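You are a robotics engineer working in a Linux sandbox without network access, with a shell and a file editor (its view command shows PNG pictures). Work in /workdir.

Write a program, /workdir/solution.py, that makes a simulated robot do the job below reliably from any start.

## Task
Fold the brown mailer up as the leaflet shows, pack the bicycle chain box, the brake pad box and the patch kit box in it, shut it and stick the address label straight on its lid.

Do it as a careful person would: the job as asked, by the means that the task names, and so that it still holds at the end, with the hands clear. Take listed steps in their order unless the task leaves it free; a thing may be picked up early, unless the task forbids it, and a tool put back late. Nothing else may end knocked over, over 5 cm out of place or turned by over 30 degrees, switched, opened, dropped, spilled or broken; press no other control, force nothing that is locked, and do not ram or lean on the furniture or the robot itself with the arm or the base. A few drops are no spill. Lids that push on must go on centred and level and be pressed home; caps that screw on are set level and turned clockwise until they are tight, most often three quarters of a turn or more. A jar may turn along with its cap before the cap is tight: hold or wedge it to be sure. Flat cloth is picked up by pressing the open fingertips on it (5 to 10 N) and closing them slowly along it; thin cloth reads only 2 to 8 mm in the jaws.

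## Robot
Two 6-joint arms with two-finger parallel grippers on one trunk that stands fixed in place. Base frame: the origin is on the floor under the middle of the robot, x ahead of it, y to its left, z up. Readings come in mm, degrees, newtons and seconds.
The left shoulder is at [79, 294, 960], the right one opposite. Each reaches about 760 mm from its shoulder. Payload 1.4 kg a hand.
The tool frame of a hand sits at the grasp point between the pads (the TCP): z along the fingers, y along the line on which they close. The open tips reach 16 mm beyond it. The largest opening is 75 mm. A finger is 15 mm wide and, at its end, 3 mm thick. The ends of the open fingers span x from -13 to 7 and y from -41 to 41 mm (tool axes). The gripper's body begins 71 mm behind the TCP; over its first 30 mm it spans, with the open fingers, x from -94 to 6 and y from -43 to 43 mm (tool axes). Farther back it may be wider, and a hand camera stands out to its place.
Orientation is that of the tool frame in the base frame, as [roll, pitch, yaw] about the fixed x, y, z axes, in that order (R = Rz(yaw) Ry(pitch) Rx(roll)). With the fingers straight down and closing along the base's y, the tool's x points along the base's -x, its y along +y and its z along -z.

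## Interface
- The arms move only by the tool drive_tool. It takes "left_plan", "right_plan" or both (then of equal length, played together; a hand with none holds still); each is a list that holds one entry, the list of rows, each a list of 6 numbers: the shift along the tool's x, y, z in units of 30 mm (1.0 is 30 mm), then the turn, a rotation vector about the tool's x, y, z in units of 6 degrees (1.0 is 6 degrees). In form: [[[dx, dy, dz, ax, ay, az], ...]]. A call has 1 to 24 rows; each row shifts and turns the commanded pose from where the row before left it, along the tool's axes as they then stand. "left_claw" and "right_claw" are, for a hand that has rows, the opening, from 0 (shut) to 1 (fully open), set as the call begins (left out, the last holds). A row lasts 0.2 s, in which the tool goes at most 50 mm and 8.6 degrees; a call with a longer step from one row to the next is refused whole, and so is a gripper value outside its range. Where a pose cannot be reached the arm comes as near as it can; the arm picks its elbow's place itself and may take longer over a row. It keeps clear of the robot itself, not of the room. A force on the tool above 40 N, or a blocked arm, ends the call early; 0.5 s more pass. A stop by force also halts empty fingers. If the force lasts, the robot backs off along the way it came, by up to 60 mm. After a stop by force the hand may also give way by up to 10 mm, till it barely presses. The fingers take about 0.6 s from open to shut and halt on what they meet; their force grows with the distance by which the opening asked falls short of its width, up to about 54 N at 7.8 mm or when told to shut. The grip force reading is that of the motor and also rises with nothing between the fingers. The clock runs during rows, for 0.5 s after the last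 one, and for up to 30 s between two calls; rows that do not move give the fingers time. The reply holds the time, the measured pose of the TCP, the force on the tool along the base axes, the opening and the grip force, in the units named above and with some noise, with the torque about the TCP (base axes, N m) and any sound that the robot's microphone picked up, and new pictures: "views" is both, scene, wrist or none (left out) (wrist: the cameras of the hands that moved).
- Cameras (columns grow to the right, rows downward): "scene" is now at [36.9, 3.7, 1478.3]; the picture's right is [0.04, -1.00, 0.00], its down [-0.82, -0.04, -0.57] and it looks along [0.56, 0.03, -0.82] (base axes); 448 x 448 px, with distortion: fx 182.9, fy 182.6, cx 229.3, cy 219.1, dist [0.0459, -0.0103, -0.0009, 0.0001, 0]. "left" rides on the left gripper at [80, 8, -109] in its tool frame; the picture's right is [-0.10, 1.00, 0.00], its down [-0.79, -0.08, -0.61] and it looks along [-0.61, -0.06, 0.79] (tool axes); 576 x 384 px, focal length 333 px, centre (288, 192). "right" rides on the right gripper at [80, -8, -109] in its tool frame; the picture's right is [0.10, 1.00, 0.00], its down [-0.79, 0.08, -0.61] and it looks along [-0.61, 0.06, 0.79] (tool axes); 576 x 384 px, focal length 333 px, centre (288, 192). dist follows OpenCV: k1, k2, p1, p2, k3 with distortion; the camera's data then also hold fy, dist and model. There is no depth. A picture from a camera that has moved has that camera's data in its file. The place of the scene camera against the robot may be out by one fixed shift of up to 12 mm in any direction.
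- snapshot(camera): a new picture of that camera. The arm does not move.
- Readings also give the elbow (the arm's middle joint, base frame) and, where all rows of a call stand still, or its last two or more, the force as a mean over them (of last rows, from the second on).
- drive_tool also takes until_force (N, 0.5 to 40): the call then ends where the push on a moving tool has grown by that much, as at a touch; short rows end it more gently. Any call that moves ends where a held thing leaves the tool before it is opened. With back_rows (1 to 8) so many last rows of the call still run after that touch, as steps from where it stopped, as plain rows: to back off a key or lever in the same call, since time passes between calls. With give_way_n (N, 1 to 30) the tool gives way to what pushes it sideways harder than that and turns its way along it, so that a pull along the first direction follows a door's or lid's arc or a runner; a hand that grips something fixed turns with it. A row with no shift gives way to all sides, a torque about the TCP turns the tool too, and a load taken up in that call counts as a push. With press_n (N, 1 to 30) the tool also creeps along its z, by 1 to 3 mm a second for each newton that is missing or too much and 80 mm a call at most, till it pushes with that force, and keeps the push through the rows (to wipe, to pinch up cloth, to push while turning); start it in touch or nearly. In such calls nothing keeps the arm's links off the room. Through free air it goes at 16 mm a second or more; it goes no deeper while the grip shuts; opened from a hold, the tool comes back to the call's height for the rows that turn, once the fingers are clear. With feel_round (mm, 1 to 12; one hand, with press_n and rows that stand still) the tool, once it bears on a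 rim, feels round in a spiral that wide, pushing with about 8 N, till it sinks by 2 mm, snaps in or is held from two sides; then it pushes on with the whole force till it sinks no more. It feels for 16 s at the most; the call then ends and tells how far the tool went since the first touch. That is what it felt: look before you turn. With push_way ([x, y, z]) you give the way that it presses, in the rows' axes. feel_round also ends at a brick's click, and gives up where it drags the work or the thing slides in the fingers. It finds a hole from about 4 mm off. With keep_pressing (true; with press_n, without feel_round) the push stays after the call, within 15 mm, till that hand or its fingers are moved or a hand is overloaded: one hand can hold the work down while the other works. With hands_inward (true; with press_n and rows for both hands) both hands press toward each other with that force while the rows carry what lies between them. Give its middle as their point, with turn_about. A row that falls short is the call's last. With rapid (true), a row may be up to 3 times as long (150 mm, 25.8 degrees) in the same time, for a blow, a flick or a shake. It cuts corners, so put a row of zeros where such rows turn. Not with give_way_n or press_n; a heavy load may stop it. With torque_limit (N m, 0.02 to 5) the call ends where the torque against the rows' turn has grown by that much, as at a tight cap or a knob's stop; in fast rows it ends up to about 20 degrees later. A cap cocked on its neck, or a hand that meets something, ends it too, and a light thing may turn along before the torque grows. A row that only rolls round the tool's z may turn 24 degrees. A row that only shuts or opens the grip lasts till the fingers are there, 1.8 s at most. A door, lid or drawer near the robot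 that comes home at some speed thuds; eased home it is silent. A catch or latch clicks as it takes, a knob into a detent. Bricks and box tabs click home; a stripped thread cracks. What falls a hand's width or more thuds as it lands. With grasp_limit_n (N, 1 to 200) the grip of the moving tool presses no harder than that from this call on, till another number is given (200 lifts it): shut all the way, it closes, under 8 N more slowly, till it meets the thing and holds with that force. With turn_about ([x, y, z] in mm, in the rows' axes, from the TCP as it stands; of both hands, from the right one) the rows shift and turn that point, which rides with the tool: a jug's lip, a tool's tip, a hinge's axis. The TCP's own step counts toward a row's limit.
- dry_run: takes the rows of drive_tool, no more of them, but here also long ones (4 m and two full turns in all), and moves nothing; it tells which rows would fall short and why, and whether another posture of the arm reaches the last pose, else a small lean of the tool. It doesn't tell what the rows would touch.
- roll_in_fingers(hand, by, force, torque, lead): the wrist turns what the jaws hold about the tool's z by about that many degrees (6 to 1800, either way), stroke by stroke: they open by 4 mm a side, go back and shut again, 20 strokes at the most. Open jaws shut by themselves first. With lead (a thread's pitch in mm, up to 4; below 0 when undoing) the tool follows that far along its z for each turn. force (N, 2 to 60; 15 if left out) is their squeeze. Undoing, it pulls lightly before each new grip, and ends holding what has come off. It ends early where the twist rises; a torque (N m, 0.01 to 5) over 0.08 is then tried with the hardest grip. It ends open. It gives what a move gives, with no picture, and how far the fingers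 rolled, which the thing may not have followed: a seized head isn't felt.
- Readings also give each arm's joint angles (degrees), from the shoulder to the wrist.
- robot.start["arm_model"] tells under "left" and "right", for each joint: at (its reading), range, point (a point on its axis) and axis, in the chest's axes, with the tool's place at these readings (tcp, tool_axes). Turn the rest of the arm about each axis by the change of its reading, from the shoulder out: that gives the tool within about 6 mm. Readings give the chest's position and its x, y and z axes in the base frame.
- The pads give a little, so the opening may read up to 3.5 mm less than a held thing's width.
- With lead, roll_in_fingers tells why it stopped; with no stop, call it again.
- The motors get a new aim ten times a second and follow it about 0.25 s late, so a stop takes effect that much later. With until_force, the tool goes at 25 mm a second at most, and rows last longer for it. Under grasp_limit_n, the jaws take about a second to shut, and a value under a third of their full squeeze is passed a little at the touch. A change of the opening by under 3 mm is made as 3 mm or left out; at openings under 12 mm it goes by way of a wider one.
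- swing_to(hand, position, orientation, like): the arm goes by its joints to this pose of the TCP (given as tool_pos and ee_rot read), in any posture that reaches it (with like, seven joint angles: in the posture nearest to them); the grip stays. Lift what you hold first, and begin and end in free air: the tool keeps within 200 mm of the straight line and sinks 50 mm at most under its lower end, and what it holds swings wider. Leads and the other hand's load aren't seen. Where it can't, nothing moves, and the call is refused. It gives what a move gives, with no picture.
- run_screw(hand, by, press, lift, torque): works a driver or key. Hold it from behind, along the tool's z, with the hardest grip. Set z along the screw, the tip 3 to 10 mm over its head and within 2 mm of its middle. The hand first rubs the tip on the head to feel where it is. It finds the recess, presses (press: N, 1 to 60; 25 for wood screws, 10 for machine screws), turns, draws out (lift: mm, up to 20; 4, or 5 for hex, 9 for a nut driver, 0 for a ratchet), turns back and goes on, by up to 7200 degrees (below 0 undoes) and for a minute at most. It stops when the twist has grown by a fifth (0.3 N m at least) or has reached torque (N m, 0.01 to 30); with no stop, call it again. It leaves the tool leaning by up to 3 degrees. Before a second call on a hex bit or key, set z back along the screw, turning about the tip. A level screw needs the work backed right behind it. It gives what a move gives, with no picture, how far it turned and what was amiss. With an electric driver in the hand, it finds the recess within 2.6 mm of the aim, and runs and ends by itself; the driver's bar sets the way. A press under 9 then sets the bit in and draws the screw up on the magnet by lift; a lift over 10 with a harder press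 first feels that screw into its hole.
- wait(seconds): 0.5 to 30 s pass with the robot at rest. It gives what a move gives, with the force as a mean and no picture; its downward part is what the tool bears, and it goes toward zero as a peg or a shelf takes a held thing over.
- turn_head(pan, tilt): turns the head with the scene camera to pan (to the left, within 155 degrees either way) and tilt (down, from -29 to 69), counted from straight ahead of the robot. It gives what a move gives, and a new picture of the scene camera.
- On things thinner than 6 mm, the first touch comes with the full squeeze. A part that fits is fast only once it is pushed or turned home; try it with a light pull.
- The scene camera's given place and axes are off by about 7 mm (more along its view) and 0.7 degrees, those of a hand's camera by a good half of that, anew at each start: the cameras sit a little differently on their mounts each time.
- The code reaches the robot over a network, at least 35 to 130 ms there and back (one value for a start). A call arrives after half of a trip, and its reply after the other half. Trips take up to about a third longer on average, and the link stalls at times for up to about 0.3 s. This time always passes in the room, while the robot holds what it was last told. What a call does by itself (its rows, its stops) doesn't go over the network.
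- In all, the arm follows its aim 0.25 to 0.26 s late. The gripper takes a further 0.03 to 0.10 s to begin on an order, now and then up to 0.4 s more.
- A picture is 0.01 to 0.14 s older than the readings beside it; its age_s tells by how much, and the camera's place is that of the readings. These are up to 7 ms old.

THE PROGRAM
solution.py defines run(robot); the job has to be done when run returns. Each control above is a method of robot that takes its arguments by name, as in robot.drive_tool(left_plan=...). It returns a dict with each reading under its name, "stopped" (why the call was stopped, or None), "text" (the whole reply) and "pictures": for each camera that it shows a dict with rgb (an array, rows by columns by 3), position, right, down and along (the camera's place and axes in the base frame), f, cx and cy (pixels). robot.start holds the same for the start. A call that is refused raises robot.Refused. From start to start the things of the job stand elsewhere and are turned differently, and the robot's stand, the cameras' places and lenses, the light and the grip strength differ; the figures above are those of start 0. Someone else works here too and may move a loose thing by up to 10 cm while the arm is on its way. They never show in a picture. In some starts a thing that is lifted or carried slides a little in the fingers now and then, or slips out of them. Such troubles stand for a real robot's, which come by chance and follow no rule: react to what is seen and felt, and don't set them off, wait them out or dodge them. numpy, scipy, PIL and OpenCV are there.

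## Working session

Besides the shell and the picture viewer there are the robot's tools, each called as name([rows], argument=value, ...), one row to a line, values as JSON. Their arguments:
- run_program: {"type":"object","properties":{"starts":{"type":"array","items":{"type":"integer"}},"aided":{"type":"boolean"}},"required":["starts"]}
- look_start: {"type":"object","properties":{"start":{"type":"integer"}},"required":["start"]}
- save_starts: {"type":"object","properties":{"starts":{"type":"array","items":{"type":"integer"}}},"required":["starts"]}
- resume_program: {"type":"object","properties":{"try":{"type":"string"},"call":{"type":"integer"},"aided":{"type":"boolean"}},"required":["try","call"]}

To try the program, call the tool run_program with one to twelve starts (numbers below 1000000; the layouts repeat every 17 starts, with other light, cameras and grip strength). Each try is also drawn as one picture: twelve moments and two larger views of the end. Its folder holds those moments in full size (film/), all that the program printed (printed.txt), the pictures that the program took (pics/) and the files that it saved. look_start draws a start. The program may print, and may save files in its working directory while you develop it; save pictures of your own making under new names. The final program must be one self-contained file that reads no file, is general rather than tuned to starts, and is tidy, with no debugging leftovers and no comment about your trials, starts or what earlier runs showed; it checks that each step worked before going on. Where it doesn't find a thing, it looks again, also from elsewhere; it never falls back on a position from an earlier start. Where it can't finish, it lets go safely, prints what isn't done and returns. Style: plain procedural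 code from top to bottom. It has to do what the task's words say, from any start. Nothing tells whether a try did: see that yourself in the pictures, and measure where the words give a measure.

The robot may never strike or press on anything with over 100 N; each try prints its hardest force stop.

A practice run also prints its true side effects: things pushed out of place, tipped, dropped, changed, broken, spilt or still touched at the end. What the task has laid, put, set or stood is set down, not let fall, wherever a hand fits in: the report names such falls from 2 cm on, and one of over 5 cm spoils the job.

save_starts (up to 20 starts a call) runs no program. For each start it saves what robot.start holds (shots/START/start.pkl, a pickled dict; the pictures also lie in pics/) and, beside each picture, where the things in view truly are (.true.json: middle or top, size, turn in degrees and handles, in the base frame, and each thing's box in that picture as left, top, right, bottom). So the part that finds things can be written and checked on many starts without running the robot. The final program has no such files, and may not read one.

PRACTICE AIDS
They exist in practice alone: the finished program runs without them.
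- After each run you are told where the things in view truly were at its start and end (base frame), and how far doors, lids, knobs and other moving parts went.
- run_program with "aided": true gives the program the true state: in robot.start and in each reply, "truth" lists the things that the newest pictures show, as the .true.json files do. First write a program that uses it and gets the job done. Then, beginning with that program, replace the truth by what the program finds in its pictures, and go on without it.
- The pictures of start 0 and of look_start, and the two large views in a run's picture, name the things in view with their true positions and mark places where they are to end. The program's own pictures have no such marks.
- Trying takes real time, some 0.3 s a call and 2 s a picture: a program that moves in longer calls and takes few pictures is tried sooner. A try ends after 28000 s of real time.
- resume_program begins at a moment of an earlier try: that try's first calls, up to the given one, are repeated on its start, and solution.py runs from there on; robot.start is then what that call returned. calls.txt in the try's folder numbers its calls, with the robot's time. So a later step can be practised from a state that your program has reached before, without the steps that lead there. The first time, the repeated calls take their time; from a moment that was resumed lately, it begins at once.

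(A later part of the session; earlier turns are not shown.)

```bash
cd /workdir && cat final/f_sides.py; cat tmp/s12.py; cat tmp/s11.py; cat dev/off.py; cat tmp/ed.py
```

```text
#: The side walls: outer wall, top strip and inner wall, whose tab locks in a slot of the floor
ROLL = ((89, 78, 36), (89, 95, 35), (89, 112, 35), (89, 126, 36), (89, 138, 39), (89, 149, 42), (90, 158, 42))
LEVERING = ((6, 3, 0), (11, 4, .1), (13.5, 6, .3), (16, 8, .55), (18, 10, .8), (20, 11, 1), (22, 12, 1.2))
def side_angles(hand): return [S['angles'][hand+' '+part] for part in ('outer', 'top', 'inner')]
def expect_side(hand, *angles): expect(dict(zip([hand+' '+part for part in ('outer', 'top', 'inner')], angles)))
def creased(hand): return sum(side_angles(hand)[1:]) > 38
def looks_shut(hand):
    outer, top, inner = side_angles(hand)
    return outer > 82 and top+inner > 155
def lock_in(hand):
    S['locked'].add(hand); expect_side(hand, 90, 88, 92); expect({hand+' front ear': 90, hand+' back ear': 90})
def catch_side(hand, force=6.):
    """Lifts the flat flap's edge by friction, so that it stays far enough off the table for a fingertip."""
    R = side_hand(hand, 6.5, 32); tip = finger(hand, R, 50, X)+5*X; pivot = np.array([147, -18, 0.])
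    def ray(a): return rising('side', a)
    def arc(a, r): return put(hand, pivot+r*ray(a), R, tip)
    def push(a, r, load): return pushing(hand, arc(a, r), way(hand, load), tip)
    def polar():
        x, _, z = got(hand, tip)-pivot
        return atan(z, x), math.hypot(x, z)
    travel(hand, moved(arc(0, 67), 40*Z), 50); sight(hand)
    go(hand, moved(arc(0, 67), 6*Z), push(0, 67, -2*Z), step=8, rest=1)
    go(hand, push(0, 59, -X-2*Z), push(0, 59, -.6*force*X-2*Z), step=6, rest=1)
    go(hand, push(0, polar()[1], -force*X-2*Z), step=6, rest=1)
    for nudge in range(12):
        a, r = polar(); LOG('@@catch', hand, tip, a, r); harder = 1+.08*max(0, nudge-4)
        if a > 40: break
        go(hand, push(max(a, 0)+(9 if a < 5 else 13 if a < 20 else 10), r, harder*(-force*ray(a+3)+min(2.4, .7+a/22)*ray(a+90))), step=5)
    LOG('@caught', hand, tip); pause(1.5)
    go(hand, push(a-10, r, -.7*force*ray(a-10)), push(a-20, r, -.4*force*ray(a-20)), arc(a-27, r), arc(a-32, r+20), put(hand, (235, -18, 60), R, tip), step=7)
    expect_side(hand, 0, 6, 6)
def edge_of(hand):
    """Where the side flap's free edge is."""
    outer, top, inner = side_angles(hand)
    return CREASES['side']+55.2*rising('side', outer)+6.7*rising('side', outer+top)+53.5*rising('side', outer+top+inner)
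def forking(hand, x, z, out, width, down=0.):
    """The outer fingertip of the parted jaws at this place by the side flap, bearing down with this force."""
    R = side_hand(hand, out); tip = finger(hand, R, width, X)
    return pushing(hand, put(hand, (x, 6, z), R, tip), way(hand, (-.3*down, 0, -down)), tip)
def crease_side(hand):
    """Takes the flap between the parted fingers and turns them upright. One fingertip holds the outer wall down, so the top crease bends."""
    x, _, z = edge_of(hand); width = float(np.clip(.74*z-.67*(x-144)+22, 40, 75)); inside = forking(hand, 146, 6, 48, width)
    travel(hand, forking(hand, 215, 45, 40, width), width); sight(hand); go(hand, forking(hand, 215, 14, 46, width), step=12); settle(hand, forking(hand, 214, 9, 46, width)); offset = sag(hand)*[1, 1, .6]
    go(hand, *[moved(forking(hand, x, 5, 47, width), offset) for x in (211, 190)], step=6, rest=1); LOG('@under', hand, finger(hand, aim_of(hand)[1], width, X))
    track(hand, forking(hand, 168, 6, 48, width), inside, step=7, limit=7); arrive(hand, inside, 2, 2, limit=7); LOG('@in', hand, finger(hand, aim_of(hand)[1], width, X))
    for width in np.arange(18, width-5, 11)[::-1]: track(hand, forking(hand, 146, 6, 48, width), claw=width, limit=7)
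    go(hand, *[forking(hand, 146, 5, out, 18, down) for out, down in ((36, 3), (22, 5), (8, 7), (-8, 7))], step=6, twist=4, rest=2); LOG('@creased', hand, finger(hand, aim_of(hand)[1], width, X)); pause(2)
    go(hand, *[forking(hand, 147, 5, out, 18, down) for out, down in ((6, 5), (22, 3), (36, 0))], step=8, twist=5); grip(hand, 45, 2); withdraw(hand, 80)
    look({hand+' outer': 0, hand+' top': 54, hand+' inner': 6}, (hand,))
def raise_side(hand):
    """Lifts the outer wall with one finger of the open hand, the flap swinging past the other."""
    def under(r, a, width=75):
        R = side_hand(hand, np.interp(a, [14, 72], [50, 58])-(75-width)/3)
        return put(hand, CREASES['side']+r*rising('side', a), R, finger(hand, R, width, X))
    first = max(3, side_angles(hand)[0]-22); start = under(72 if first < 10 else 50, first)
    travel(hand, backed(start, 75), 75); sight(hand); go(hand, start, step=12, rest=1)
    if first < 10: track(hand, under(60, 3), under(51, 5), limit=8); arrive(hand, under(51, 5), 2, 2, limit=8)
    track(hand, *[under(r, a) for r, a in ((48.5, 14), (47.5, 26), (46, 42), (43.5, 58)) if a > first], step=7, limit=10)
    track(hand, under(41, 72), under(41, 83), limit=8); arrive(hand, under(41, 83), 2, 2, limit=8)
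    track(hand, under(40, 84, 62), claw=62, rest=1, limit=8); LOG('@up', hand)
def rolling(hand, outer, fold, depth):
    """The pose and opening with one fingertip on the outer wall and one on the inner, depth mm past the top."""
    outside = CREASES['side']+38*rising('side', outer)+3.2*rising('side', outer-90)
    inside = CREASES['side']+55.2*rising('side', outer)+6.7*rising('side', outer+fold/2)+depth*rising('side', outer+fold)+3.2*rising('side', outer+fold-90)
    outside[2] = min(outside[2], inside[2]); span = inside-outside; width = norm(span)-3.4; R = side_hand(hand, atan(span[2], -span[0]), 40)
    return put(hand, outside+3*Y, R, finger(hand, R, width, X)), width
def roll_side(hand, stages):
    for stage in stages:
        pose, width = rolling(hand, *stage); track(hand, pose, claw=width, rest=1, limit=9)
    LOG('@rolled', hand); require(tip_of(hand)[2] < (pose[0]+pose[1]@TIP)[2]+12, 'the fingers are caught on top of the side wall')
def ear_top(hand, wall):
    """The middle of a folded ear's upper edge."""
    upright = np.clip(S['angles'][wall], 55, 90); fold = S['angles'][hand+' '+wall+' ear']
    return CREASES[wall]+86.5*X+48.7*rising(wall, upright)+25*(cos(fold)*X+sin(fold)*rising(wall, upright+90))
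def draw_walls(hand):
    """Presses on both ears of this side and closes the jaws a little, which draws the front and back walls upright."""
    R = leaning(hand, 90, 15, 1); front, back = ear_top(hand, 'front'), ear_top(hand, 'back'); x, y, _ = (front+back)/2; first = float(np.clip(back[1]-front[1], 62, 75))
    def on_ears(inward, y, z, force=0, pull=0): return pushing(hand, put(hand, (x-inward, y, z), R), way(hand, -force*(Z+.07*X)-pull*Y))
    relax(OTHER[hand]); release(hand, 65)
    for aside in (0, 5, -5):
        go(hand, on_ears(-8, y, 85), claw=first, rest=1); sight(hand, 3); go(hand, on_ears(aside, y, 70), rest=1); settle(hand, on_ears(aside, y, 66)); offset = sag(hand)*[1, 1, 0]
        go(hand, moved(on_ears(aside, y, 55), offset), moved(on_ears(aside+2, y, 54, 18), offset), step=7, rest=1); LOG('@@ears', hand, y, first)
        if got(hand)[2] > 42: break
        relax(hand); go(hand, moved(aim_of(hand), (80-got(hand)[2])*Z), step=12)
    require(got(hand)[2] > 42, 'the fingers missed the ears')
    for share in (.4, .75, 1): go(hand, moved(on_ears(aside+2+8*share, y*(1-share), 54-4*share, 18), offset), claw=first+(46-first)*share, rest=1)
    for pull in (1.5, 3, 4.5, 6, 7.5):
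        if got(hand)[1] > 1.5: go(hand, moved(on_ears(aside+10, 0, 50, 18, pull), offset), step=5, rest=1); LOG('@@pulled', hand, pull)
    S['held'][hand] = pose_of(hand); LOG('@drawn', hand)
def levering(hand, lean, force, torque):
    """The parted jaws over a double wall, leaning inward, bearing down and twisting further."""
    R = side_hand(hand, -lean, 40); tip = finger(hand, R, 16, -X)
    return pushing(hand, put(hand, (min(79, 72.5+lean/2), 5, 27), R, tip), -force*Z, tip, torque*cross(Z, way(hand, -X)))
def lock_side(hand):
    """Leans the jaws inward over the double wall. One fingertip then presses the inner wall out and rolls it down until its tab clicks in."""
    holder = OTHER[hand]; clicks = S['clicks']
    def stop_holding(): relax(holder); S['held'].pop(holder); withdraw(holder, 80); park(holder)
    if holder in S['locked']: relax(hand); stop_holding()
    go(hand, levering(hand, 0, 0, 0), claw=16, step=4, rest=3); LOG('@closed', hand)
    if holder in S['held']: stop_holding()
    for _ in range(3):
        for stage in LEVERING:
            go(hand, levering(hand, *stage), step=4, twist=2, rest=2); LOG('@@lever', hand, stage[0], S['read'][hand+'_gripper_force'])
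            if S['clicks'] > clicks: return lock_in(hand)
            if S['read'][hand+'_gripper_force'] > 44: break
        go(hand, levering(hand, 12, 4, 0), levering(hand, 2, 1, 0), step=5, twist=3, rest=1); LOG('@unlevered', hand)
def leave_side(hand):
    """Takes the fingers off a side wall. One that is not locked springs open between them."""
    relax(hand); grip(hand, 32 if hand in S['locked'] else 75, 4); LOG('@leaving', hand); withdraw(hand, 65)
    if hand not in S['locked']: expect_side(hand, 65, 65, 70)
def straddle(hand):
    """Lowers the parted fingers over a double wall that stands shut but is not locked."""
    pose = rolling(hand, 90, 178, 41)[0]
    travel(hand, backed(pose, 85), 34); sight(hand); go(hand, backed(pose, 66)); settle(hand, backed(pose, 66)); go(hand, pose, step=10, rest=1)
def crease_top(hand):
    for _ in range(3):
        if creased(hand): return
        if edge_of(hand)[2] < 24: catch_side(hand)
        crease_side(hand)
    require(creased(hand), 'the top of the side wall did not bend')
def roll_in(hand, standing):
    """Brings a side wall up and over its ears, unless it stands so already, and locks it."""
    holder = OTHER[hand]
    if standing: straddle(hand)
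    else: raise_side(hand); roll_side(hand, ROLL[:3]); expect_side(hand, 90, 74, 34)
    if holder in S['locked']: go(holder, pushing(holder, S['held'][holder], -11*Z), step=10)
    else: draw_walls(holder)
    if not standing: roll_side(hand, ROLL[3:])
    expect_side(hand, 90, 75, 100); lock_side(hand)
def fold_side(hand):
    """A side wall counts as locked when its tab has clicked, or when it stands shut after being locked twice."""
    holder = OTHER[hand]; bring_to(S['stages']['work'], 25, 7); standing = looks_shut(hand); hold_floor(holder); crease_top(hand)
    try: roll_in(hand, standing)
    finally: leave_side(hand)
    park(hand); look()
    if standing and looks_shut(hand): lock_in(hand)
    if hand in S['locked']: seat_side(hand)
def seat_side(hand):
    """Presses on a double wall's top, the fingertips' width across it, so that its tab goes fully home."""
    def above(z): return put(hand, (85, -6, z), leaning(hand, 90, 5, 3))
    travel(hand, above(85), 0); sight(hand); go(hand, above(68), rest=1); settle(hand, above(66)); offset = sag(hand)*[1, 1, 0]; go(hand, moved(above(60), offset), step=6)
    for force in (6, 12, 18):
        if got(hand)[2] > 51: go(hand, moved(pushing(hand, above(57), -force*Z), offset), step=6, rest=2)
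    LOG('@seated', hand); relax(hand); go(hand, moved(aim_of(hand), 45*Z), step=10); park(hand)
exec(open('/workdir/dev/off.py').read())
ST=[(2,47),(8,47),(18,47),(30,47),(31,48),(38,64),(43,80),(48,95),(53,107),(57,114),(62,113),(67,108)]
def watch(view,lid,tuck):
    best=max(({**S['angles'],'lid':lid+a,'tuck':tuck+b} for a in (-8,-4,0,4) for b in (-8,0,8,16)),key=lambda t: likeness([view],S['place'],t))
    return observe([view],S['place'],best,(3,3,2),{**doubts(1.),'lid':5,'tuck':8,'right wing':3},(16,12,9,6,4,3),.6)
for run in sys.argv[1:]:
    Sh=load(run); L=open('/workdir/runs/%s/out.txt'%run).read().split('\n'); calls=[int(l.split()[0]) for l in L if '@shut' in l][:12]; out=''; keep=False
    for c,(l,t) in zip(calls,ST):
        s=[s for s in Sh if s['call']==c][0]; sh=shot(s,keep); tp=[x for x in s['truth'] if x['name']=='brown mailer'][0]; true=np.array([*tp['centre'][:2],tp['yaw']])
        if not keep: gauge=S['place']-true; t0=true; g0=got('right'); keep=True; ang0=dict(S['angles'])
        if l<31 or l>57: continue
        S['read']=pickle.loads(D['St'][c-1])['read']; S['angles']=dict(ang0); v=view_of(sh); share,n=watch(v,l,t)
        # shift of the box against the hand, at the hand: truly and as seen
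        st=pickle.loads(D['St'][c-1]); old=dict(S); S.update(st); before=got('right'); S['place']=st['place']+true-t0; truly_=got('right'); S.update(old); seen=got('right')
        out+=' | %.2f y%+.0f/%+.0f z%+.0f l%+.0f t%+.0f'%(share,(seen-before)[1],(truly_-before)[1],(seen-before)[2],lid_lean()-s['known']['l']-s['known']['bw']+90,S['angles']['tuck']-s['known']['tf'])
    print(run[:3],run[-3:],out,flush=True)
exec(open('/workdir/dev/off.py').read())
def replay(run,calls,exp,at):
    Sh=load(run); shots=[shot(s) for s in Sh if s['call'] in calls]; state(at); T=[s for s in Sh if s['call']==calls[-1]][0]
    tp=[t for t in T['truth'] if t['name']=='brown mailer'][0]; print('true',tp['centre'],tp['yaw'],{k:round(v) for k,v in T['known'].items() if abs(v)>3}); print('before',S['place'],{k:round(v) for k,v in S['angles'].items() if abs(v)>3})
    return shots
real=observe
def observe(views,place,angles,*a,**k):
    print(' start',place,{k:round(v) for k,v in angles.items() if abs(v)>3},round(likeness(views,place,angles),1)); return real(views,place,angles,*a,**k)
shots=replay('102_start312',[424,426],0,420); views=[view_of(s) for s in shots]
print(read_mailer(views,{'right outer':0,'right top':54,'right inner':6}),S['place'],{k:round(v) for k,v in S['angles'].items() if abs(v)>3},likeness(views,S['place'],S['angles']))
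ims=[draw(v,S['place'],S['angles']) for v in views]+[np.uint8((v['card']*100+128).clip(0,255))[::-1,::-1,None].repeat(3,2) for v in views]
Sh=load('102_start302'); cs=[s['call'] for s in Sh if 884<=s['call']<=893]; print(cs)
shots=replay('102_start302',cs,0,cs[0]-2); views=[view_of(s) for s in shots]; ang=dict(S['angles'])
print(read_mailer(views,{}),S['place'],{k:round(v) for k,v in S['angles'].items() if abs(v)>3},likeness(views,S['place'],S['angles']),likeness(views,S['place'],{**ang,'lid':46}))
ims+=[draw(v,S['place'],S['angles']) for v in views]
sheet([cv2.resize(np.ascontiguousarray(i),(576,384)) for i in ims],2,.9)
import glob,sys
for f in sorted(glob.glob('/workdir/final/[a-z]_*.py'))+['/workdir/dev/hooks.py']: exec(compile(open(f).read(),f,'exec'))
D['out']=sys.stdout; S['casts']={k:[] for k in PARTS}
def load(run):
    d=glob.glob('/workdir/runs/%s'%run)[0]; D['St']=pickle.load(open(d+'/states.pkl','rb')); D['Sh']=pickle.load(open(d+'/shots.pkl','rb')); return D['Sh']
def state(call): S.update(pickle.loads(D['St'][call]))
def shot(s,keep=False):
    st=pickle.loads(D['St'][s['call']-1])
    if not keep: S.update(st)
    old=S['read']; S['read']=st['read']; r=dict(s['pic'],rgb=cv2.imdecode(s['pic']['rgb'],1),camera=s['camera'],arms={h:(read_pose(h),width_of(h)) for h in HANDS}); S['read']=old; return r
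def draw(view,place=None,ang=None,mask=True):
    im=view['rgb'][...,::-1].copy()
    if mask: im[view['free']==0]=im[view['free']==0]//4*3+np.uint8([50,0,0])
    if place is not None:
        _,_,px,n,ends=visible_edges(view,panel_poses(place,ang))
        for p,e in zip(px,ends): cv2.circle(im,tuple(np.rint(p*16).astype(int)),14,(0,255,0) if e else (0,0,255),-1,cv2.LINE_AA,4)
    return im[::-1,::-1] if 'dist' not in view else cv2.resize(im[110:302,80:368],None,fx=2,fy=2)
def sheet(ims,cols=3,scale=.7):
    ims=list(ims); ims+=[0*ims[0]]*(-len(ims)%cols); cv2.imwrite('/workdir/tmp/a.png',cv2.resize(np.vstack([np.hstack(ims[i:i+cols]) for i in range(0,len(ims),cols)]),None,fx=scale,fy=scale,interpolation=cv2.INTER_AREA))
def rep(p,a,b,n=1):
    p='/workdir/final/'+[f for f in __import__('os').listdir('/workdir/final') if f.startswith(p) and f.endswith('.py')][0]; s=open(p).read(); assert s.count(a)>=1,('missing',a[:60]); assert n==0 or s.count(a)==n,('count',s.count(a),a[:60]); open(p,'w').write(s.replace(a,b))
def redef(p,name,new):
    import ast
    p='/workdir/final/'+[f for f in __import__('os').listdir('/workdir/final') if f.startswith(p) and f.endswith('.py')][0]; s=open(p).read(); L=s.split('\n')
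    n=[n for n in ast.parse(s).body if getattr(n,'name',None)==name or isinstance(n,ast.Assign) and getattr(n.targets[0],'id',None)==name][0]
    L[n.lineno-1:n.end_lineno]=new.strip('\n').split('\n') if new.strip() else []; open(p,'w').write('\n'.join(L))
```

```bash
cd /workdir && cat final/b_vision.py
```

```text
#: Pictures. A view is a picture with the camera's true pose ('R', 'eye') and the maps made from it
CAMERA_MOUNT = {hand: (np.array([80, 8*SIDE[hand], -110.]), Rotation.from_matrix([[-.0975*SIDE[hand], -.7869, -.6093], [.9952, -.0771*SIDE[hand], -.0596*SIDE[hand]], [0, -.6122, .7907]]).as_matrix()) for hand in HANDS}
def project(view, points):
    """Pixel coordinates of points in the room."""
    local = (points-view['eye'])@view['R']; xy = local[..., :2]/np.maximum(local[..., 2:], 5.)
    if 'dist' in view:
        k1, k2, p1, p2, k3 = view['dist']; x = xy[..., 0]; y = xy[..., 1]; r2 = np.minimum(x*x+y*y, 4); gain = 1+r2*(k1+r2*(k2+r2*k3))
        xy = np.stack([x*gain+2*p1*x*y+p2*(r2+2*x*x), y*gain+p1*(r2+2*y*y)+2*p2*x*y], -1)
    return xy*[view['f'], view.get('fy', view['f'])]+[view['cx']-.5, view['cy']-.5]
def nudged(view, change):
    """The view with its camera turned about its own axes and shifted."""
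    return dict(view, R=view['R']@turn(change[:3]), eye=view['eye']+change[3:])
def sample(image, pixels, order=1): return map_coordinates(image, [pixels[..., 1], pixels[..., 0]], order=order, cval=0)
def paint(image, pixels, value): cv2.fillPoly(image, [np.rint(np.clip(pixels, -4000, 4000)*16).astype(np.int32)], value, cv2.LINE_8, 4)
def hull(pixels): return cv2.convexHull(pixels.astype(np.float32))[:, 0]
def make_view(picture, R, eye, parts, casts):
    """Adds the camera's pose, a mask of what the arms leave free, and maps of brownness and shade to a picture.

    casts gathers how brown grey things have looked to this camera."""
    view = dict(picture, R=R, eye=eye); rgb = cv2.GaussianBlur(picture['rgb'].astype(np.float32), (0, 0), .6); total = rgb.sum(2)+30
    free = np.ones(total.shape, np.float32); corners = np.array([(x, y, 0) for x in (-1, 1) for y in (-1, 1)])@R.T
    for points, radius in parts:
        ahead = points[(points-eye)@R[:, 2] > 20+radius]
        if len(ahead): paint(free, hull(project(view, (ahead[:, None]+corners*(radius+2.5)).reshape(-1, 3))), 0)
    red, green, blue = rgb.transpose(2, 0, 1); red = np.maximum(red, (red > 245)*(1.55*green-.55*blue))
    brown = (red-blue-2*np.maximum(red-2*green+blue-.06*total, 0))/np.minimum(total, 450); grey = brown[(free > 0) & (total > 230) & (abs(brown) < .08)]
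    if len(grey) > 500: casts.append(np.percentile(grey, 40))
    brown -= np.percentile(casts or [0], 40); card = np.clip((brown-.065)/.035, -1, 1); dark = (total < 150) & (cv2.dilate(card, np.ones((7, 7))) < 1)
    view.update(colour=rgb/total[..., None], open=free, free=free*~dark, brown=brown, card=card*free*~dark, shade=np.log(total))
    return view
def ignore_floor(view, front):
    """What is dim and lies beyond the table's front edge does not count as card, however brown it is."""
    rows, columns = np.indices(view['card'].shape); normal = cross(Y, [front, 0, TABLE]-view['eye'])@view['R']
    beyond = (columns-view['cx'])*normal[0]+(rows-view['cy'])*normal[1]+view['f']*normal[2] > 0; lit = view['shade'][(view['card'] > .9) & ~beyond]
    if len(lit): view['card'][beyond & (view['shade'] < np.percentile(lit, 75)-.45) & (view['card'] > 0)] = 0
def edge_samples(spacing=7.):
    """Points along the panels' edges: the panel's number, the point, the edge's direction and its outward normal."""
    rows = []
    for number, outline in enumerate(OUTLINES):
        for a, b in zip(outline, np.roll(outline, -1, 0)):
            length = norm(b-a); along = unit(b-a)
            if length > 10: rows += [(number, *(a+s*along), *along, *cross(along, Z)) for s in np.linspace(3, length-3, max(2, int(length/spacing)))]
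    rows = np.array(rows)
    return rows[:, 0].astype(int), rows[:, 1:4], rows[:, 4:7], rows[:, 7:]
def flat_map():
    """The number of the panel at each mm of the flat blank."""
    numbers = np.full((520, 520), -1, np.int32)
    for number, outline in enumerate(OUTLINES): paint(numbers, outline[:, :2]+260, number)
    return numbers
EDGE_PANEL, EDGE_POINT, EDGE_ALONG, EDGE_OUT = edge_samples()
FLAT_MAP = flat_map()
def cast(poses, eye, targets):
    """The first panel (or -1) on the ray to each target, and the share of the way at which it lies."""
    R, t = poses; origin = np.einsum('pij,pi->pj', R, eye-t)[:, None]; rays = (targets-eye)@R
    share = -origin[..., 2]/(rays[..., 2]+1e-9); cell = np.clip(origin[..., :2]+share[..., None]*rays[..., :2]+260.5, 0, 519).astype(int)
    share = np.where((FLAT_MAP[cell[..., 1], cell[..., 0]] == np.arange(len(R))[:, None]) & (share > 0), share, np.inf)
    return np.where(np.isfinite(share.min(0)), share.argmin(0), -1), share.min(0)
def carried(poses, panels, points): return np.einsum('nij,nj->ni', poses[0][panels], points)+poses[1][panels]
def visible_edges(view, poses):
    """The edge samples that the camera sees: panel, flat point, pixel, normal in the picture, and whether the card ends there."""
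    R = poses[0][EDGE_PANEL]; points = carried(poses, EDGE_PANEL, EDGE_POINT); rays = points-view['eye']; far = np.linalg.norm(rays, axis=1)
    outward = np.einsum('nij,nj->ni', R, EDGE_OUT); across = np.cross(np.einsum('nij,nj->ni', R, EDGE_ALONG), rays); sideways = np.linalg.norm(across, axis=1)
    across *= (np.sign((across*outward).sum(1))/(sideways+1e-9))[:, None]
    seen = (cast(poses, view['eye'], points-outward)[1] > 1-6/far) & (sideways > .3*far) & (rays@view['R'][:, 2] > 40)
    beyond, share = cast(poses, view['eye'], points+across*(2+2*far/view['f'])[:, None]); ends = beyond < 0
    seen &= ends | (abs((poses[0][beyond, :, 2]*R[:, :, 2]).sum(1)) < .85) | (abs(share-1)*far > 15)
    flat = EDGE_POINT+np.outer(ends*np.sign((across*R[:, :, 2]).sum(1)), Z*CARD/2); points = carried(poses, EDGE_PANEL, flat)
    pixels = project(view, points); along = project(view, points+np.einsum('nij,nj->ni', R, EDGE_ALONG))-pixels; normals = along[:, ::-1]*[1, -1]
    normals *= (np.sign((normals*(project(view, points+across)-pixels)).sum(1))/(np.linalg.norm(normals, axis=1)+1e-9))[:, None]
    seen &= (sample(view['free'], pixels+3*normals, 0) > 0) & (sample(view['free'], pixels-3*normals, 0) > 0)
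    return EDGE_PANEL[seen], flat[seen], pixels[seen], normals[seen], ends[seen]
def edge_strength(view, pixels, normals, ends, span):
    """How strong an edge is at each offset along the normals: the card's end by colour, a fold by shade."""
    offsets = np.arange(-span-3, span+3.1, .5); line = pixels[:, None]+normals[:, None]*offsets[:, None]
    brown = np.clip(sample(view['brown'], line), -.02, .26); shade = sample(view['shade'], line); free = sample(view['free'], line, 0)
    steps = abs(shade[:, 3:]-shade[:, :-3]); folds = (steps[:, 2:-7]+steps[:, 4:-5]+steps[:, 5:-4]+steps[:, 7:-2])/4
    strength = np.where(ends[:, None], (brown[:, 3:-9]-brown[:, 9:-3])/.12, folds/.14)
    return offsets[6:-6], strength*free[:, 2:-10]*free[:, 10:-2]
def silhouette(view, poses):
    image = np.zeros(view['card'].shape, np.uint8)
    for R, t, outline in zip(*poses, OUTLINES): paint(image, project(view, outline@R.T+t), 1)
    return image
def likeness(views, place, angles, folds=True):
    """How well the mailer in this state explains the views, in square centimetres of card."""
    poses = panel_poses(place, angles); total = 0.
    for view in views:
        total += cv2.sumElems(view['card']*silhouette(view, poses))[0]*view['pixel']**2/100
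        if folds and 'dist' not in view:
            _, _, pixels, normals, ends = visible_edges(view, poses); strength = edge_strength(view, pixels, normals, ends, 1.5)[1].max(1, initial=0)
            total += .6*(np.minimum(strength, 1)-.45).sum()
    return total
def search_place(views, place, angles, steps):
    """Climbs to the place at which the mailer's silhouette fits best."""
    place = np.array(place, float); best = likeness(views, place, angles, False)
    for step in steps:
        for _ in range(6):
            trials = [place+sign*step*way for way in (X, Y, .4*Z) for sign in (-1, 1)]; scores = [likeness(views, trial, angles, False) for trial in trials]
            if max(scores) <= best: break
            best = max(scores); place = trials[np.argmax(scores)]
    return place
def search_angles(views, place, angles, expected, names, offsets):
    """Tries each named fold at the offsets from its angle and keeps the best, leaning to what is expected."""
    angles = dict(angles)
    for name in names:
        low, high = (0, 50) if name == 'floor' else (-30, 125); trials = [angles[name]]+[a for a in angles[name]+offsets if low <= a <= high]
        scores = [likeness(views, place, {**angles, name: a})-min(2.5, ((a-expected[name])/15)**2) for a in trials]
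        angles[name] = trials[np.argmax(scores)]
    return angles
def fit_mailer(views, start, mean, covariance, spans):
    """Refines a state on the edges in the views. It holds the place, the fold angles and a change of each camera's pose.

    Returns the state, its covariance, the share of the visible outline that was found, and that outline's number of samples."""
    x = np.array(start, float); prior = np.linalg.inv(covariance)
    def misses(x):
        poses = panel_poses(x[:3], dict(zip(NAMES, x[3:20])))
        return np.concatenate([((project(nudged(view, change), carried(poses, panels, flat))-targets)*normals).sum(1) for view, change, (panels, flat, targets, normals) in zip(views, x[20:].reshape(-1, 6), matches)])
    for span in spans:
        poses = panel_poses(x[:3], dict(zip(NAMES, x[3:20]))); matches = []; weights = []; outline = []
        for view, change in zip(views, x[20:].reshape(-1, 6)):
            panels, flat, pixels, normals, ends = visible_edges(nudged(view, change), poses); wide = 'dist' in view
            offsets, strength = edge_strength(view, pixels, normals, ends, max(2, span//2) if wide else span)
            best = (strength*(1-.4*(offsets/span)**2)).argmax(1); peak = strength[np.arange(len(best)), best]
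            near = np.maximum(strength-.6*peak[:, None], 0)*(abs(offsets-offsets[best, None]) <= 1.5); offset = near@offsets/(near.sum(1)+1e-9)
            found = (peak > (.3 if wide else .45)) & (ends | (not wide))
            matches.append((panels[found], flat[found], (pixels+normals*offset[:, None])[found], normals[found]))
            weights.append(np.where(ends, .5, .15)[found]); outline.append((found & (abs(offset) < 2))[ends])
        miss = misses(x); slopes = np.stack([(misses(x+.01*e)-miss)/.01 for e in np.eye(len(x))], 1); step = 0*x
        for _ in range(6):
            weight = np.concatenate(weights)/(1+((miss+slopes@step)/(span/4))**2)
            covariance = np.linalg.inv(slopes.T@(slopes*weight[:, None])+prior); step = -covariance@(slopes.T@(weight*miss)+prior@(x-mean))
        x = x+step
    outline = np.concatenate(outline)
    return x, covariance, outline.sum()/(len(outline)+5), len(outline)
def tip_corners(width): return np.array([[7.3, s*(width/2+2.2), 10.] for s in (-1, 1)])
def find_tips(picture, hand, width):
    """The pixels of the two fingertips' outer corners in a hand's own picture, or None."""
    grey = picture['rgb'].astype(np.float32).mean(2); eye, R = CAMERA_MOUNT[hand]; corners = []
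    for side, (u, v) in zip((-1, 1), project(dict(picture, R=R, eye=eye), tip_corners(width)).astype(int)):
        window = cv2.resize(grey[v-30:v+50, u-45:u+45], None, fx=4, fy=4); light = np.median(window[:40]); dark = np.percentile(window[240:], 10)
        blobs = cv2.connectedComponents(cv2.morphologyEx((window < (light+dark)/2).astype(np.uint8), cv2.MORPH_OPEN, np.ones((9, 9))))[1]
        number = np.bincount(blobs[-1][blobs[-1] > 0], minlength=2).argmax(); finger = blobs == number; top = (finger.sum(1) >= 10).argmax()
        row = np.nonzero(finger[min(top+12, 319)])[0]
        if light < dark+60 or number == 0 or not 20 <= top <= 250 or not 18 < len(row) < 62: return None
        column = row[0] if side < 0 else row[-1]+1
        corners.append([u-45.5+column/4, v-30.5+(top+12)/4])
    return np.array(corners)
def grid(xs, ys, z): return np.stack([*np.meshgrid(xs, ys, indexing='ij'), np.full((len(xs), len(ys)), z)], -1)
def table_edges(view):
    """x of the table's front edge and y of its right and left edges, from the scene view. Beyond all three it is darker."""
    xs = np.arange(150, 460, 2.); shade = sample(view['shade'], project(view, grid(xs, np.arange(-200, 260, 10.), TABLE)))
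    front = xs[4:-4][np.median(shade[8:]-shade[:-8], 1).argmax()]
    ys = np.arange(-640, 700, 4.); pixels = project(view, grid(front+np.arange(20, 690, 10.), ys, TABLE)); shade = sample(view['shade'], pixels)
    free = sample(view['open'], pixels, 0); free = free[:, 5:]*free[:, :-5]; steps = ((shade[:, 5:]-shade[:, :-5]).clip(-1, 1)*free).sum(0)/(free.sum(0)+5); rising, falling = steps[:-238], -steps[238:]
    right = ys[(np.minimum(rising, falling)+.2*(rising+falling)).argmax()]+10
    return np.array([front, right, right+950])
def tint(view, channel):
    """How much one colour stands out from the other two, from 0 to 1."""
    colour = view['colour']; others = np.delete(colour, channel, 2)
    return np.clip((colour[..., channel]-others.max(2)-(channel == 0)*(others[..., 0]-others[..., 1]).clip(0)*1.5-.03)/.1, 0, 1)*(view['shade'] > 4.4)
def rectangle(size, count=10):
    """Points on the sides of a rectangle about the origin, and their outward normals."""
    along = np.linspace(-.45, .45, count)[:, None]; sides = ((X, Y), (-X, Y), (Y, X), (-Y, X))
    return np.vstack([(out/2+along*way)*[size[0], size[1], 0] for out, way in sides]), np.repeat([out for out, way in sides], count, 0)
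def fit_block(view, guess, size, base, contrast, known=False):
    """Searches round a guess, closely if it is known well, for a block that stands at the height base.

    Returns its place and the share of its outline found."""
    points, normals = rectangle(size); place = np.array([*guess[:2], guess[2]*known]); pixel = norm([*guess[:2], base]-view['eye'])/view['f']
    for step, turns, gap in ((6, np.arange(0, 180, 10), 6), (2, np.arange(-12, 13, 3), 3), (.7, np.arange(-4, 5), 1.5))[known:]:
        shifts = np.arange(-4, 5)*step; gap = max(gap, 1.3*pixel); trials = place+np.stack(np.meshgrid(shifts, shifts, turns), -1).reshape(-1, 3)
        R = Rotation.from_euler('z', trials[:, 2:], degrees=True).as_matrix().transpose(0, 2, 1); rim = points@R+(trials*[1, 1, 0])[:, None]; out = normals@R
        rim[..., 2] = base+size[2]*(((view['eye']-rim)*out).sum(2) < 0); inner = project(view, rim-gap*out); outer = project(view, rim+gap*out)
        seen = sample(view['open'], inner, 0)*sample(view['open'], outer, 0); scores = (contrast(inner, outer)*seen).sum(1)/(.6*seen.sum(1)+.4*len(points)); best = trials[scores.argmax()]
        weights = np.exp((scores-scores.max())/.02)*(abs(trials-best) <= [2*step, 2*step, 10]).all(1); place = weights@trials/weights.sum()
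    return place, scores.max()
def peaks_of(values, points, width):
    """The three points round which a square of this many samples holds the most."""
    values = cv2.blur(values.astype(np.float32), (width, width)); peaks = []
    while len(peaks) < 3 and values.max() > .03:
        distance = np.linalg.norm(points-points.reshape(-1, 3)[values.argmax()], axis=2)
        peaks.append(points[(values > .8*values.max()) & (distance < 50)].mean(0)); values[distance < 90] = 0
    return peaks
def best_of(fits): return max(fits, key=lambda fit: fit[1], default=(None, 0))
def box_contrast(view, channel):
    """A function that tells how far a box's colour or its white stripe ends between pairs of pixels."""
    colour = tint(view, channel)*view['open']
    def contrast(inner, outer):
        white = (sample(view['shade'], inner)-sample(view['shade'], outer))/.15
        return np.maximum(sample(colour, inner), white.clip(0, .9)*(sample(view['brown'], inner) < .05))-sample(colour, outer)
    return contrast
def spot_box(view, channel, size, points):
    """A coloured box on the table among the points: its place and the share of its outline found."""
    peaks = peaks_of(sample(tint(view, channel)*view['open'], project(view, points)), points, 14)
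    return best_of(fit_block(view, peak, size, TABLE, box_contrast(view, channel)) for peak in peaks)
def spot_label(view, size, points):
    """The white label on its dark dispenser among the points: its place and the share of its outline found."""
    pixels = project(view, points); shade = sample(view['shade'], pixels); free = sample(view['open'], pixels, 0)
    if free.sum() < 100: return None, 0
    level = np.percentile(shade[free > 0], 70); dark = cv2.blur((shade < level-.45)*free, (40, 40))
    white = (shade > level-.05)*free*(sample(view['brown'], pixels) < .06)*np.minimum(dark*3, 1)
    def contrast(inner, outer): return ((sample(view['shade'], inner)-sample(view['shade'], outer))/.5).clip(-1, 1)
    near = cv2.blur(white.astype(np.float32), (14, 14))*(1-cv2.blur((shade > level-.2)*1., (34, 34)))
    return best_of(fit_block(view, peak, size, points[0, 0, 2], contrast) for peak in peaks_of(near, points, 3))
```

```bash
cd /workdir && cat seg.sh; for r in 102_start316 102_start310 102_start300; do echo == $r; grep -n "STEP shutting" runs/$r/out.txt; done; W=150 sh seg.sh 102_start316 820 892; W=150 sh seg.sh 102_start310 780 900 | grep -A22 "STEP shutting"
```

```text
# sh seg.sh RUN first last [grep -v]
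echo "== $1"; awk -v a=$2 -v b=$3 '$1+0>=a && $1+0<=b' /workdir/runs/$1/out.txt | grep -Ev "${4:-@@catch|sight|route|TROUBLE}" | sed -E 's/\. / /g; s/\.\]/]/g; s/ +/ /g; s/\[ /[/g; s/ ?\(the readings.*//; s/; the commanded.*//' | cut -c1-${W:-170}
== 102_start316
196:823 STEP shutting the lid 
220:918 STEP shutting the lid 
226:930 STEP shutting the lid 
232:942 STEP shutting the lid 
238:954 STEP shutting the lid 
== 102_start310
192:874 STEP shutting the lid 
== 102_start300
176:778 STEP shutting the lid 
201:872 STEP shutting the lid 
219:946 STEP shutting the lid 
237:1015 STEP shutting the lid 
255:1083 STEP shutting the lid 
== 102_start316
823 look 0.95 at [397 79 -92] err [-8.5 -3.1 -0.1] | fw=90 bw~89 tf=46 lfe=89 lbe=89 llw=96 low=90 lwt=85 liw=94 rfe=89 rbe=89 rlw=97 row=90 rwt=85 ri
823 STEP shutting the lid 
832 @on top l [89 -16 52] [1 -1 -15] w0 lwt=94 liw=85 B[-1 1 0] t0
841 @shut r [10 10 151] [-0 1 1] w75 l=2 B[-1 0 0] t0
844 @shut r [8 -3 153] [-1 1 3] w75 l=8 B[-1 0 0] t0
848 @shut r [10 -21 154] [-2 -1 0] w75 l=15 B[-8 -1 -4] t0
852 @shut r [8 -34 149] [-3 -0 -0] w75 l=25 B[-8 -1 -4] t0
856 !! w 2 (right hand): the held thing left the tool
861 @shut r [7 -22 137] [1 1 -2] w47 l=29 tf=57 B[-9 -1 -4] t0
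865 @shut r [10 -27 128] [-0 1 -2] w42 l=35 tf=73 B[-8 -1 -4] t0
869 @shut r [7 -32 117] [-1 3 -1] w42 l=41 tf=83 B[-8 -1 -4] t0
871 @shut r [7 -31 104] [1 2 -4] w39 l=48 tf=102 B[-8 -1 -4] t0
874 @shut r [7 -28 96] [-2 5 -4] w37 l=52 tf=117 B[-8 -1 -4] t0
878 @shut r [7 -20 92] [1 1 -2] w36 l=46 tf=131 B[-8 -1 -4] t0
882 @shut r [6 -27 85] [-1 1 -6] w36 l=53 tf=127 B[-8 -1 -4] t0
886 @shut r [6 -32 78] [1 1 -4] w36 l=63 tf=122 B[-8 -1 -4] t0
887 !! w 1 (right hand): the held thing left the tool
892 @shut r [2 -32 80] [4 -1 -4] w33 llw=98 l=61 tf=124 B[-6 3 -5] t0
874 STEP shutting the lid 
881 @on top l [90 -15 53] [-0 0 -16] w0 B[0 1 0] t0
890 @shut r [8 11 152] [0 1 0] w75 B[0 0 0] t0
893 @shut r [8 -3 153] [1 -2 -0] w75 l=11 B[0 0 0] t0
897 @shut r [8 -17 154] [2 -5 -1] w75 l=17 B[0 0 0] t0
900 @shut r [7 -31 147] [-1 -2 -0] w75 l=28 B[0 0 0] t0
```

```bash
cd /workdir && W=150 sh seg.sh 102_start310 900 965;  W=150 sh seg.sh 102_start300 778 946 "@@catch|sight|route"
```

```text
== 102_start310
900 @shut r [7 -31 147] [-1 -2 -0] w75 l=28 B[0 0 0] t0
907 @shut r [8 -22 142] [-1 2 -0] w46 l=32 B[0 0 0] t0
909 @shut r [9 -26 129] [2 -3 -3] w42 l=38 tf=61 B[0 0 0] t0
913 @shut r [10 -31 114] [-1 2 -3] w42 l=46 tf=72 B[0 0 0] t0
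917 @shut r [5 -27 107] [-0 3 -3] w40 tf=93 B[0 0 0] t0
921 @shut r [7 -25 96] [-0 3 -4] w37 l=52 tf=105 B[0 0 0] t0
923 @shut r [7 -24 89] [1 2 -3] w34 l=57 tf=115 B[0 0 0] t0
926 @shut r [7 -25 83] [-2 5 -4] w34 l=61 B[0 0 0] t0
930 @shut r [7 -28 79] [1 2 -4] w34 l=66 tf=109 B[0 0 0] t0
932 @shut r [7 -31 74] [1 2 -3] w34 l=71 tf=104 B[0 0 0] t0
933 !! w 1 (right hand): the held thing left the tool
938 @shut r [15 -33 66] [-0 1 -3] w33 l=80 tf=98 B[1 -2 0] t0
944 @shut r [8 -55 65] [0 -2 1] w71 B[1 -2 0] t0
948 @shut r [8 -57 63] [-1 -0 0] w71 B[1 -2 0] t0
952 @shut r [7 -59 56] [-1 -0 -2] w71 l=85 tf=94 B[1 -2 0] t0
964 look 0.97 at [411 75 -90] err [-3.4 1.7 -0.1] llw+9 lwt-6 liw+6 rlw+7 | fw=89 bw=91 l=92 tf=88 lfe=89 lbe=89 llw=96 low=90 lwt=94 liw=85 rfe=89 rb
964 STEP sticking the label on 
== 102_start300
778 look 0.96 at [403 75 -93] err [-0.1 7.3 1.2] | fw=90 bw~89 tf=47 lfe=89 lbe=89 llw=93 low=90 lwt=86 liw=93 rfe=89 rbe=89 rlw=96 row=90 rwt=86 riw=
778 STEP shutting the lid 
785 @on top l [88 -15 52] [1 1 -16] w0 liw=85 lwt=94 B[0 0 0] t0
794 @shut r [9 11 150] [-1 -0 1] w75 l=2 B[1 0 0] t0
798 @shut r [9 -3 155] [-1 0 0] w75 l=8 B[1 0 0] t0
802 @shut r [9 -17 152] [-2 -2 -0] w75 l=18 B[1 0 0] t0
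806 @shut r [7 -35 147] [0 -1 -0] w75 l=31 B[1 0 0] t0
812 @shut r [8 -20 140] [-1 0 -1] w46 B[1 0 0] t0
816 @shut r [10 -25 127] [0 -0 -1] w42 l=40 tf=61 B[1 0 0] t0
820 @shut r [10 -30 115] [-3 3 -2] w42 l=47 tf=71 B[1 0 0] t0
824 @shut r [3 -30 107] [1 4 -2] w39 l=52 tf=82 B[1 0 0] t0
827 @shut r [7 -25 96] [1 2 -4] w36 l=54 tf=106 B[1 0 0] t0
830 @shut r [7 -24 89] [1 3 -4] w36 l=58 tf=112 B[1 0 0] t0
834 @shut r [8 -25 84] [-1 4 -3] w36 l=62 B[1 0 0] t0
836 @shut r [7 -28 78] [1 4 -4] w36 l=68 tf=107 B[1 0 0] t0
837 !! w 1 (right hand): the held thing left the tool
840 @shut r [9 -30 75] [2 3 -4] w34 llw=100 l=72 tf=103 B[2 9 0] t0
841 !! w 1 (right hand): the held thing left the tool
846 @shut r [11 -29 70] [0 1 -2] w33 llw=103 l=77 tf=100 B[7 7 2] t0
852 @shut r [7 -54 67] [1 -2 -4] w71 B[7 7 2] t0
856 @shut r [6 -54 66] [-1 0 -6] w71 B[6 7 2] t0
860 @shut r [4 -54 64] [-3 -0 -10] w71 B[6 7 2] t0
872 look 0.97 at [409 85 -92] err [-0.5 7.8 1.2] lwt-6 liw+7 | fw=89 bw~89 l=42 tf=66 lfe=89 lbe=89 llw=93 low=90 lwt=95 liw=84 rfe=89 rbe=89 rlw=96 r
872 STEP shutting the lid 
881 @on top l [89 -14 52] [1 -0 -18] w0 B[0 1 0] t0
890 @shut r [8 -28 115] [0 -1 -0] w59 l=44 B[1 0 0] t0
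893 @shut r [8 -26 111] [-0 1 0] w55 tf=74 B[1 0 0] t0
897 @shut r [8 -23 107] [-3 3 0] w51 l=55 tf=76 B[1 0 0] t0
901 @shut r [6 -22 104] [1 2 -2] w47 l=63 B[1 0 0] t0
906 @shut r [7 -27 86] [0 4 -1] w35 l=78 B[5 1 3] t0
909 @shut r [7 -27 83] [-0 4 -3] w35 l=80 tf=72 B[5 1 3] t0
913 @shut r [8 -27 80] [-2 4 -2] w35 l=82 tf=68 B[5 1 3] t0
917 @shut r [13 -33 68] [-1 1 -1] w35 tf=65 B[5 1 3] t0
921 @shut r [10 -33 69] [-1 2 -1] w32 tf=69 B[5 1 3] t0
927 @shut r [7 -55 68] [1 -1 -0] w72 l=78 tf=66 B[5 1 3] t0
930 @shut r [7 -59 61] [0 -1 -1] w72 l=82 B[5 1 3] t0
934 @shut r [7 -59 58] [-2 1 -4] w72 l=84 tf=57 B[5 1 3] t0
946 look 0.95 at [412 85 -89] err [-0.6 6.8 1.2] lwt-6 liw+7 | fw=90 bw~90 l=52 tf=52 lfe=89 lbe=89 llw=93 low=90 lwt=95 liw=84 rfe=89 rbe=89 rlw=96 r
946 STEP shutting the lid 
```

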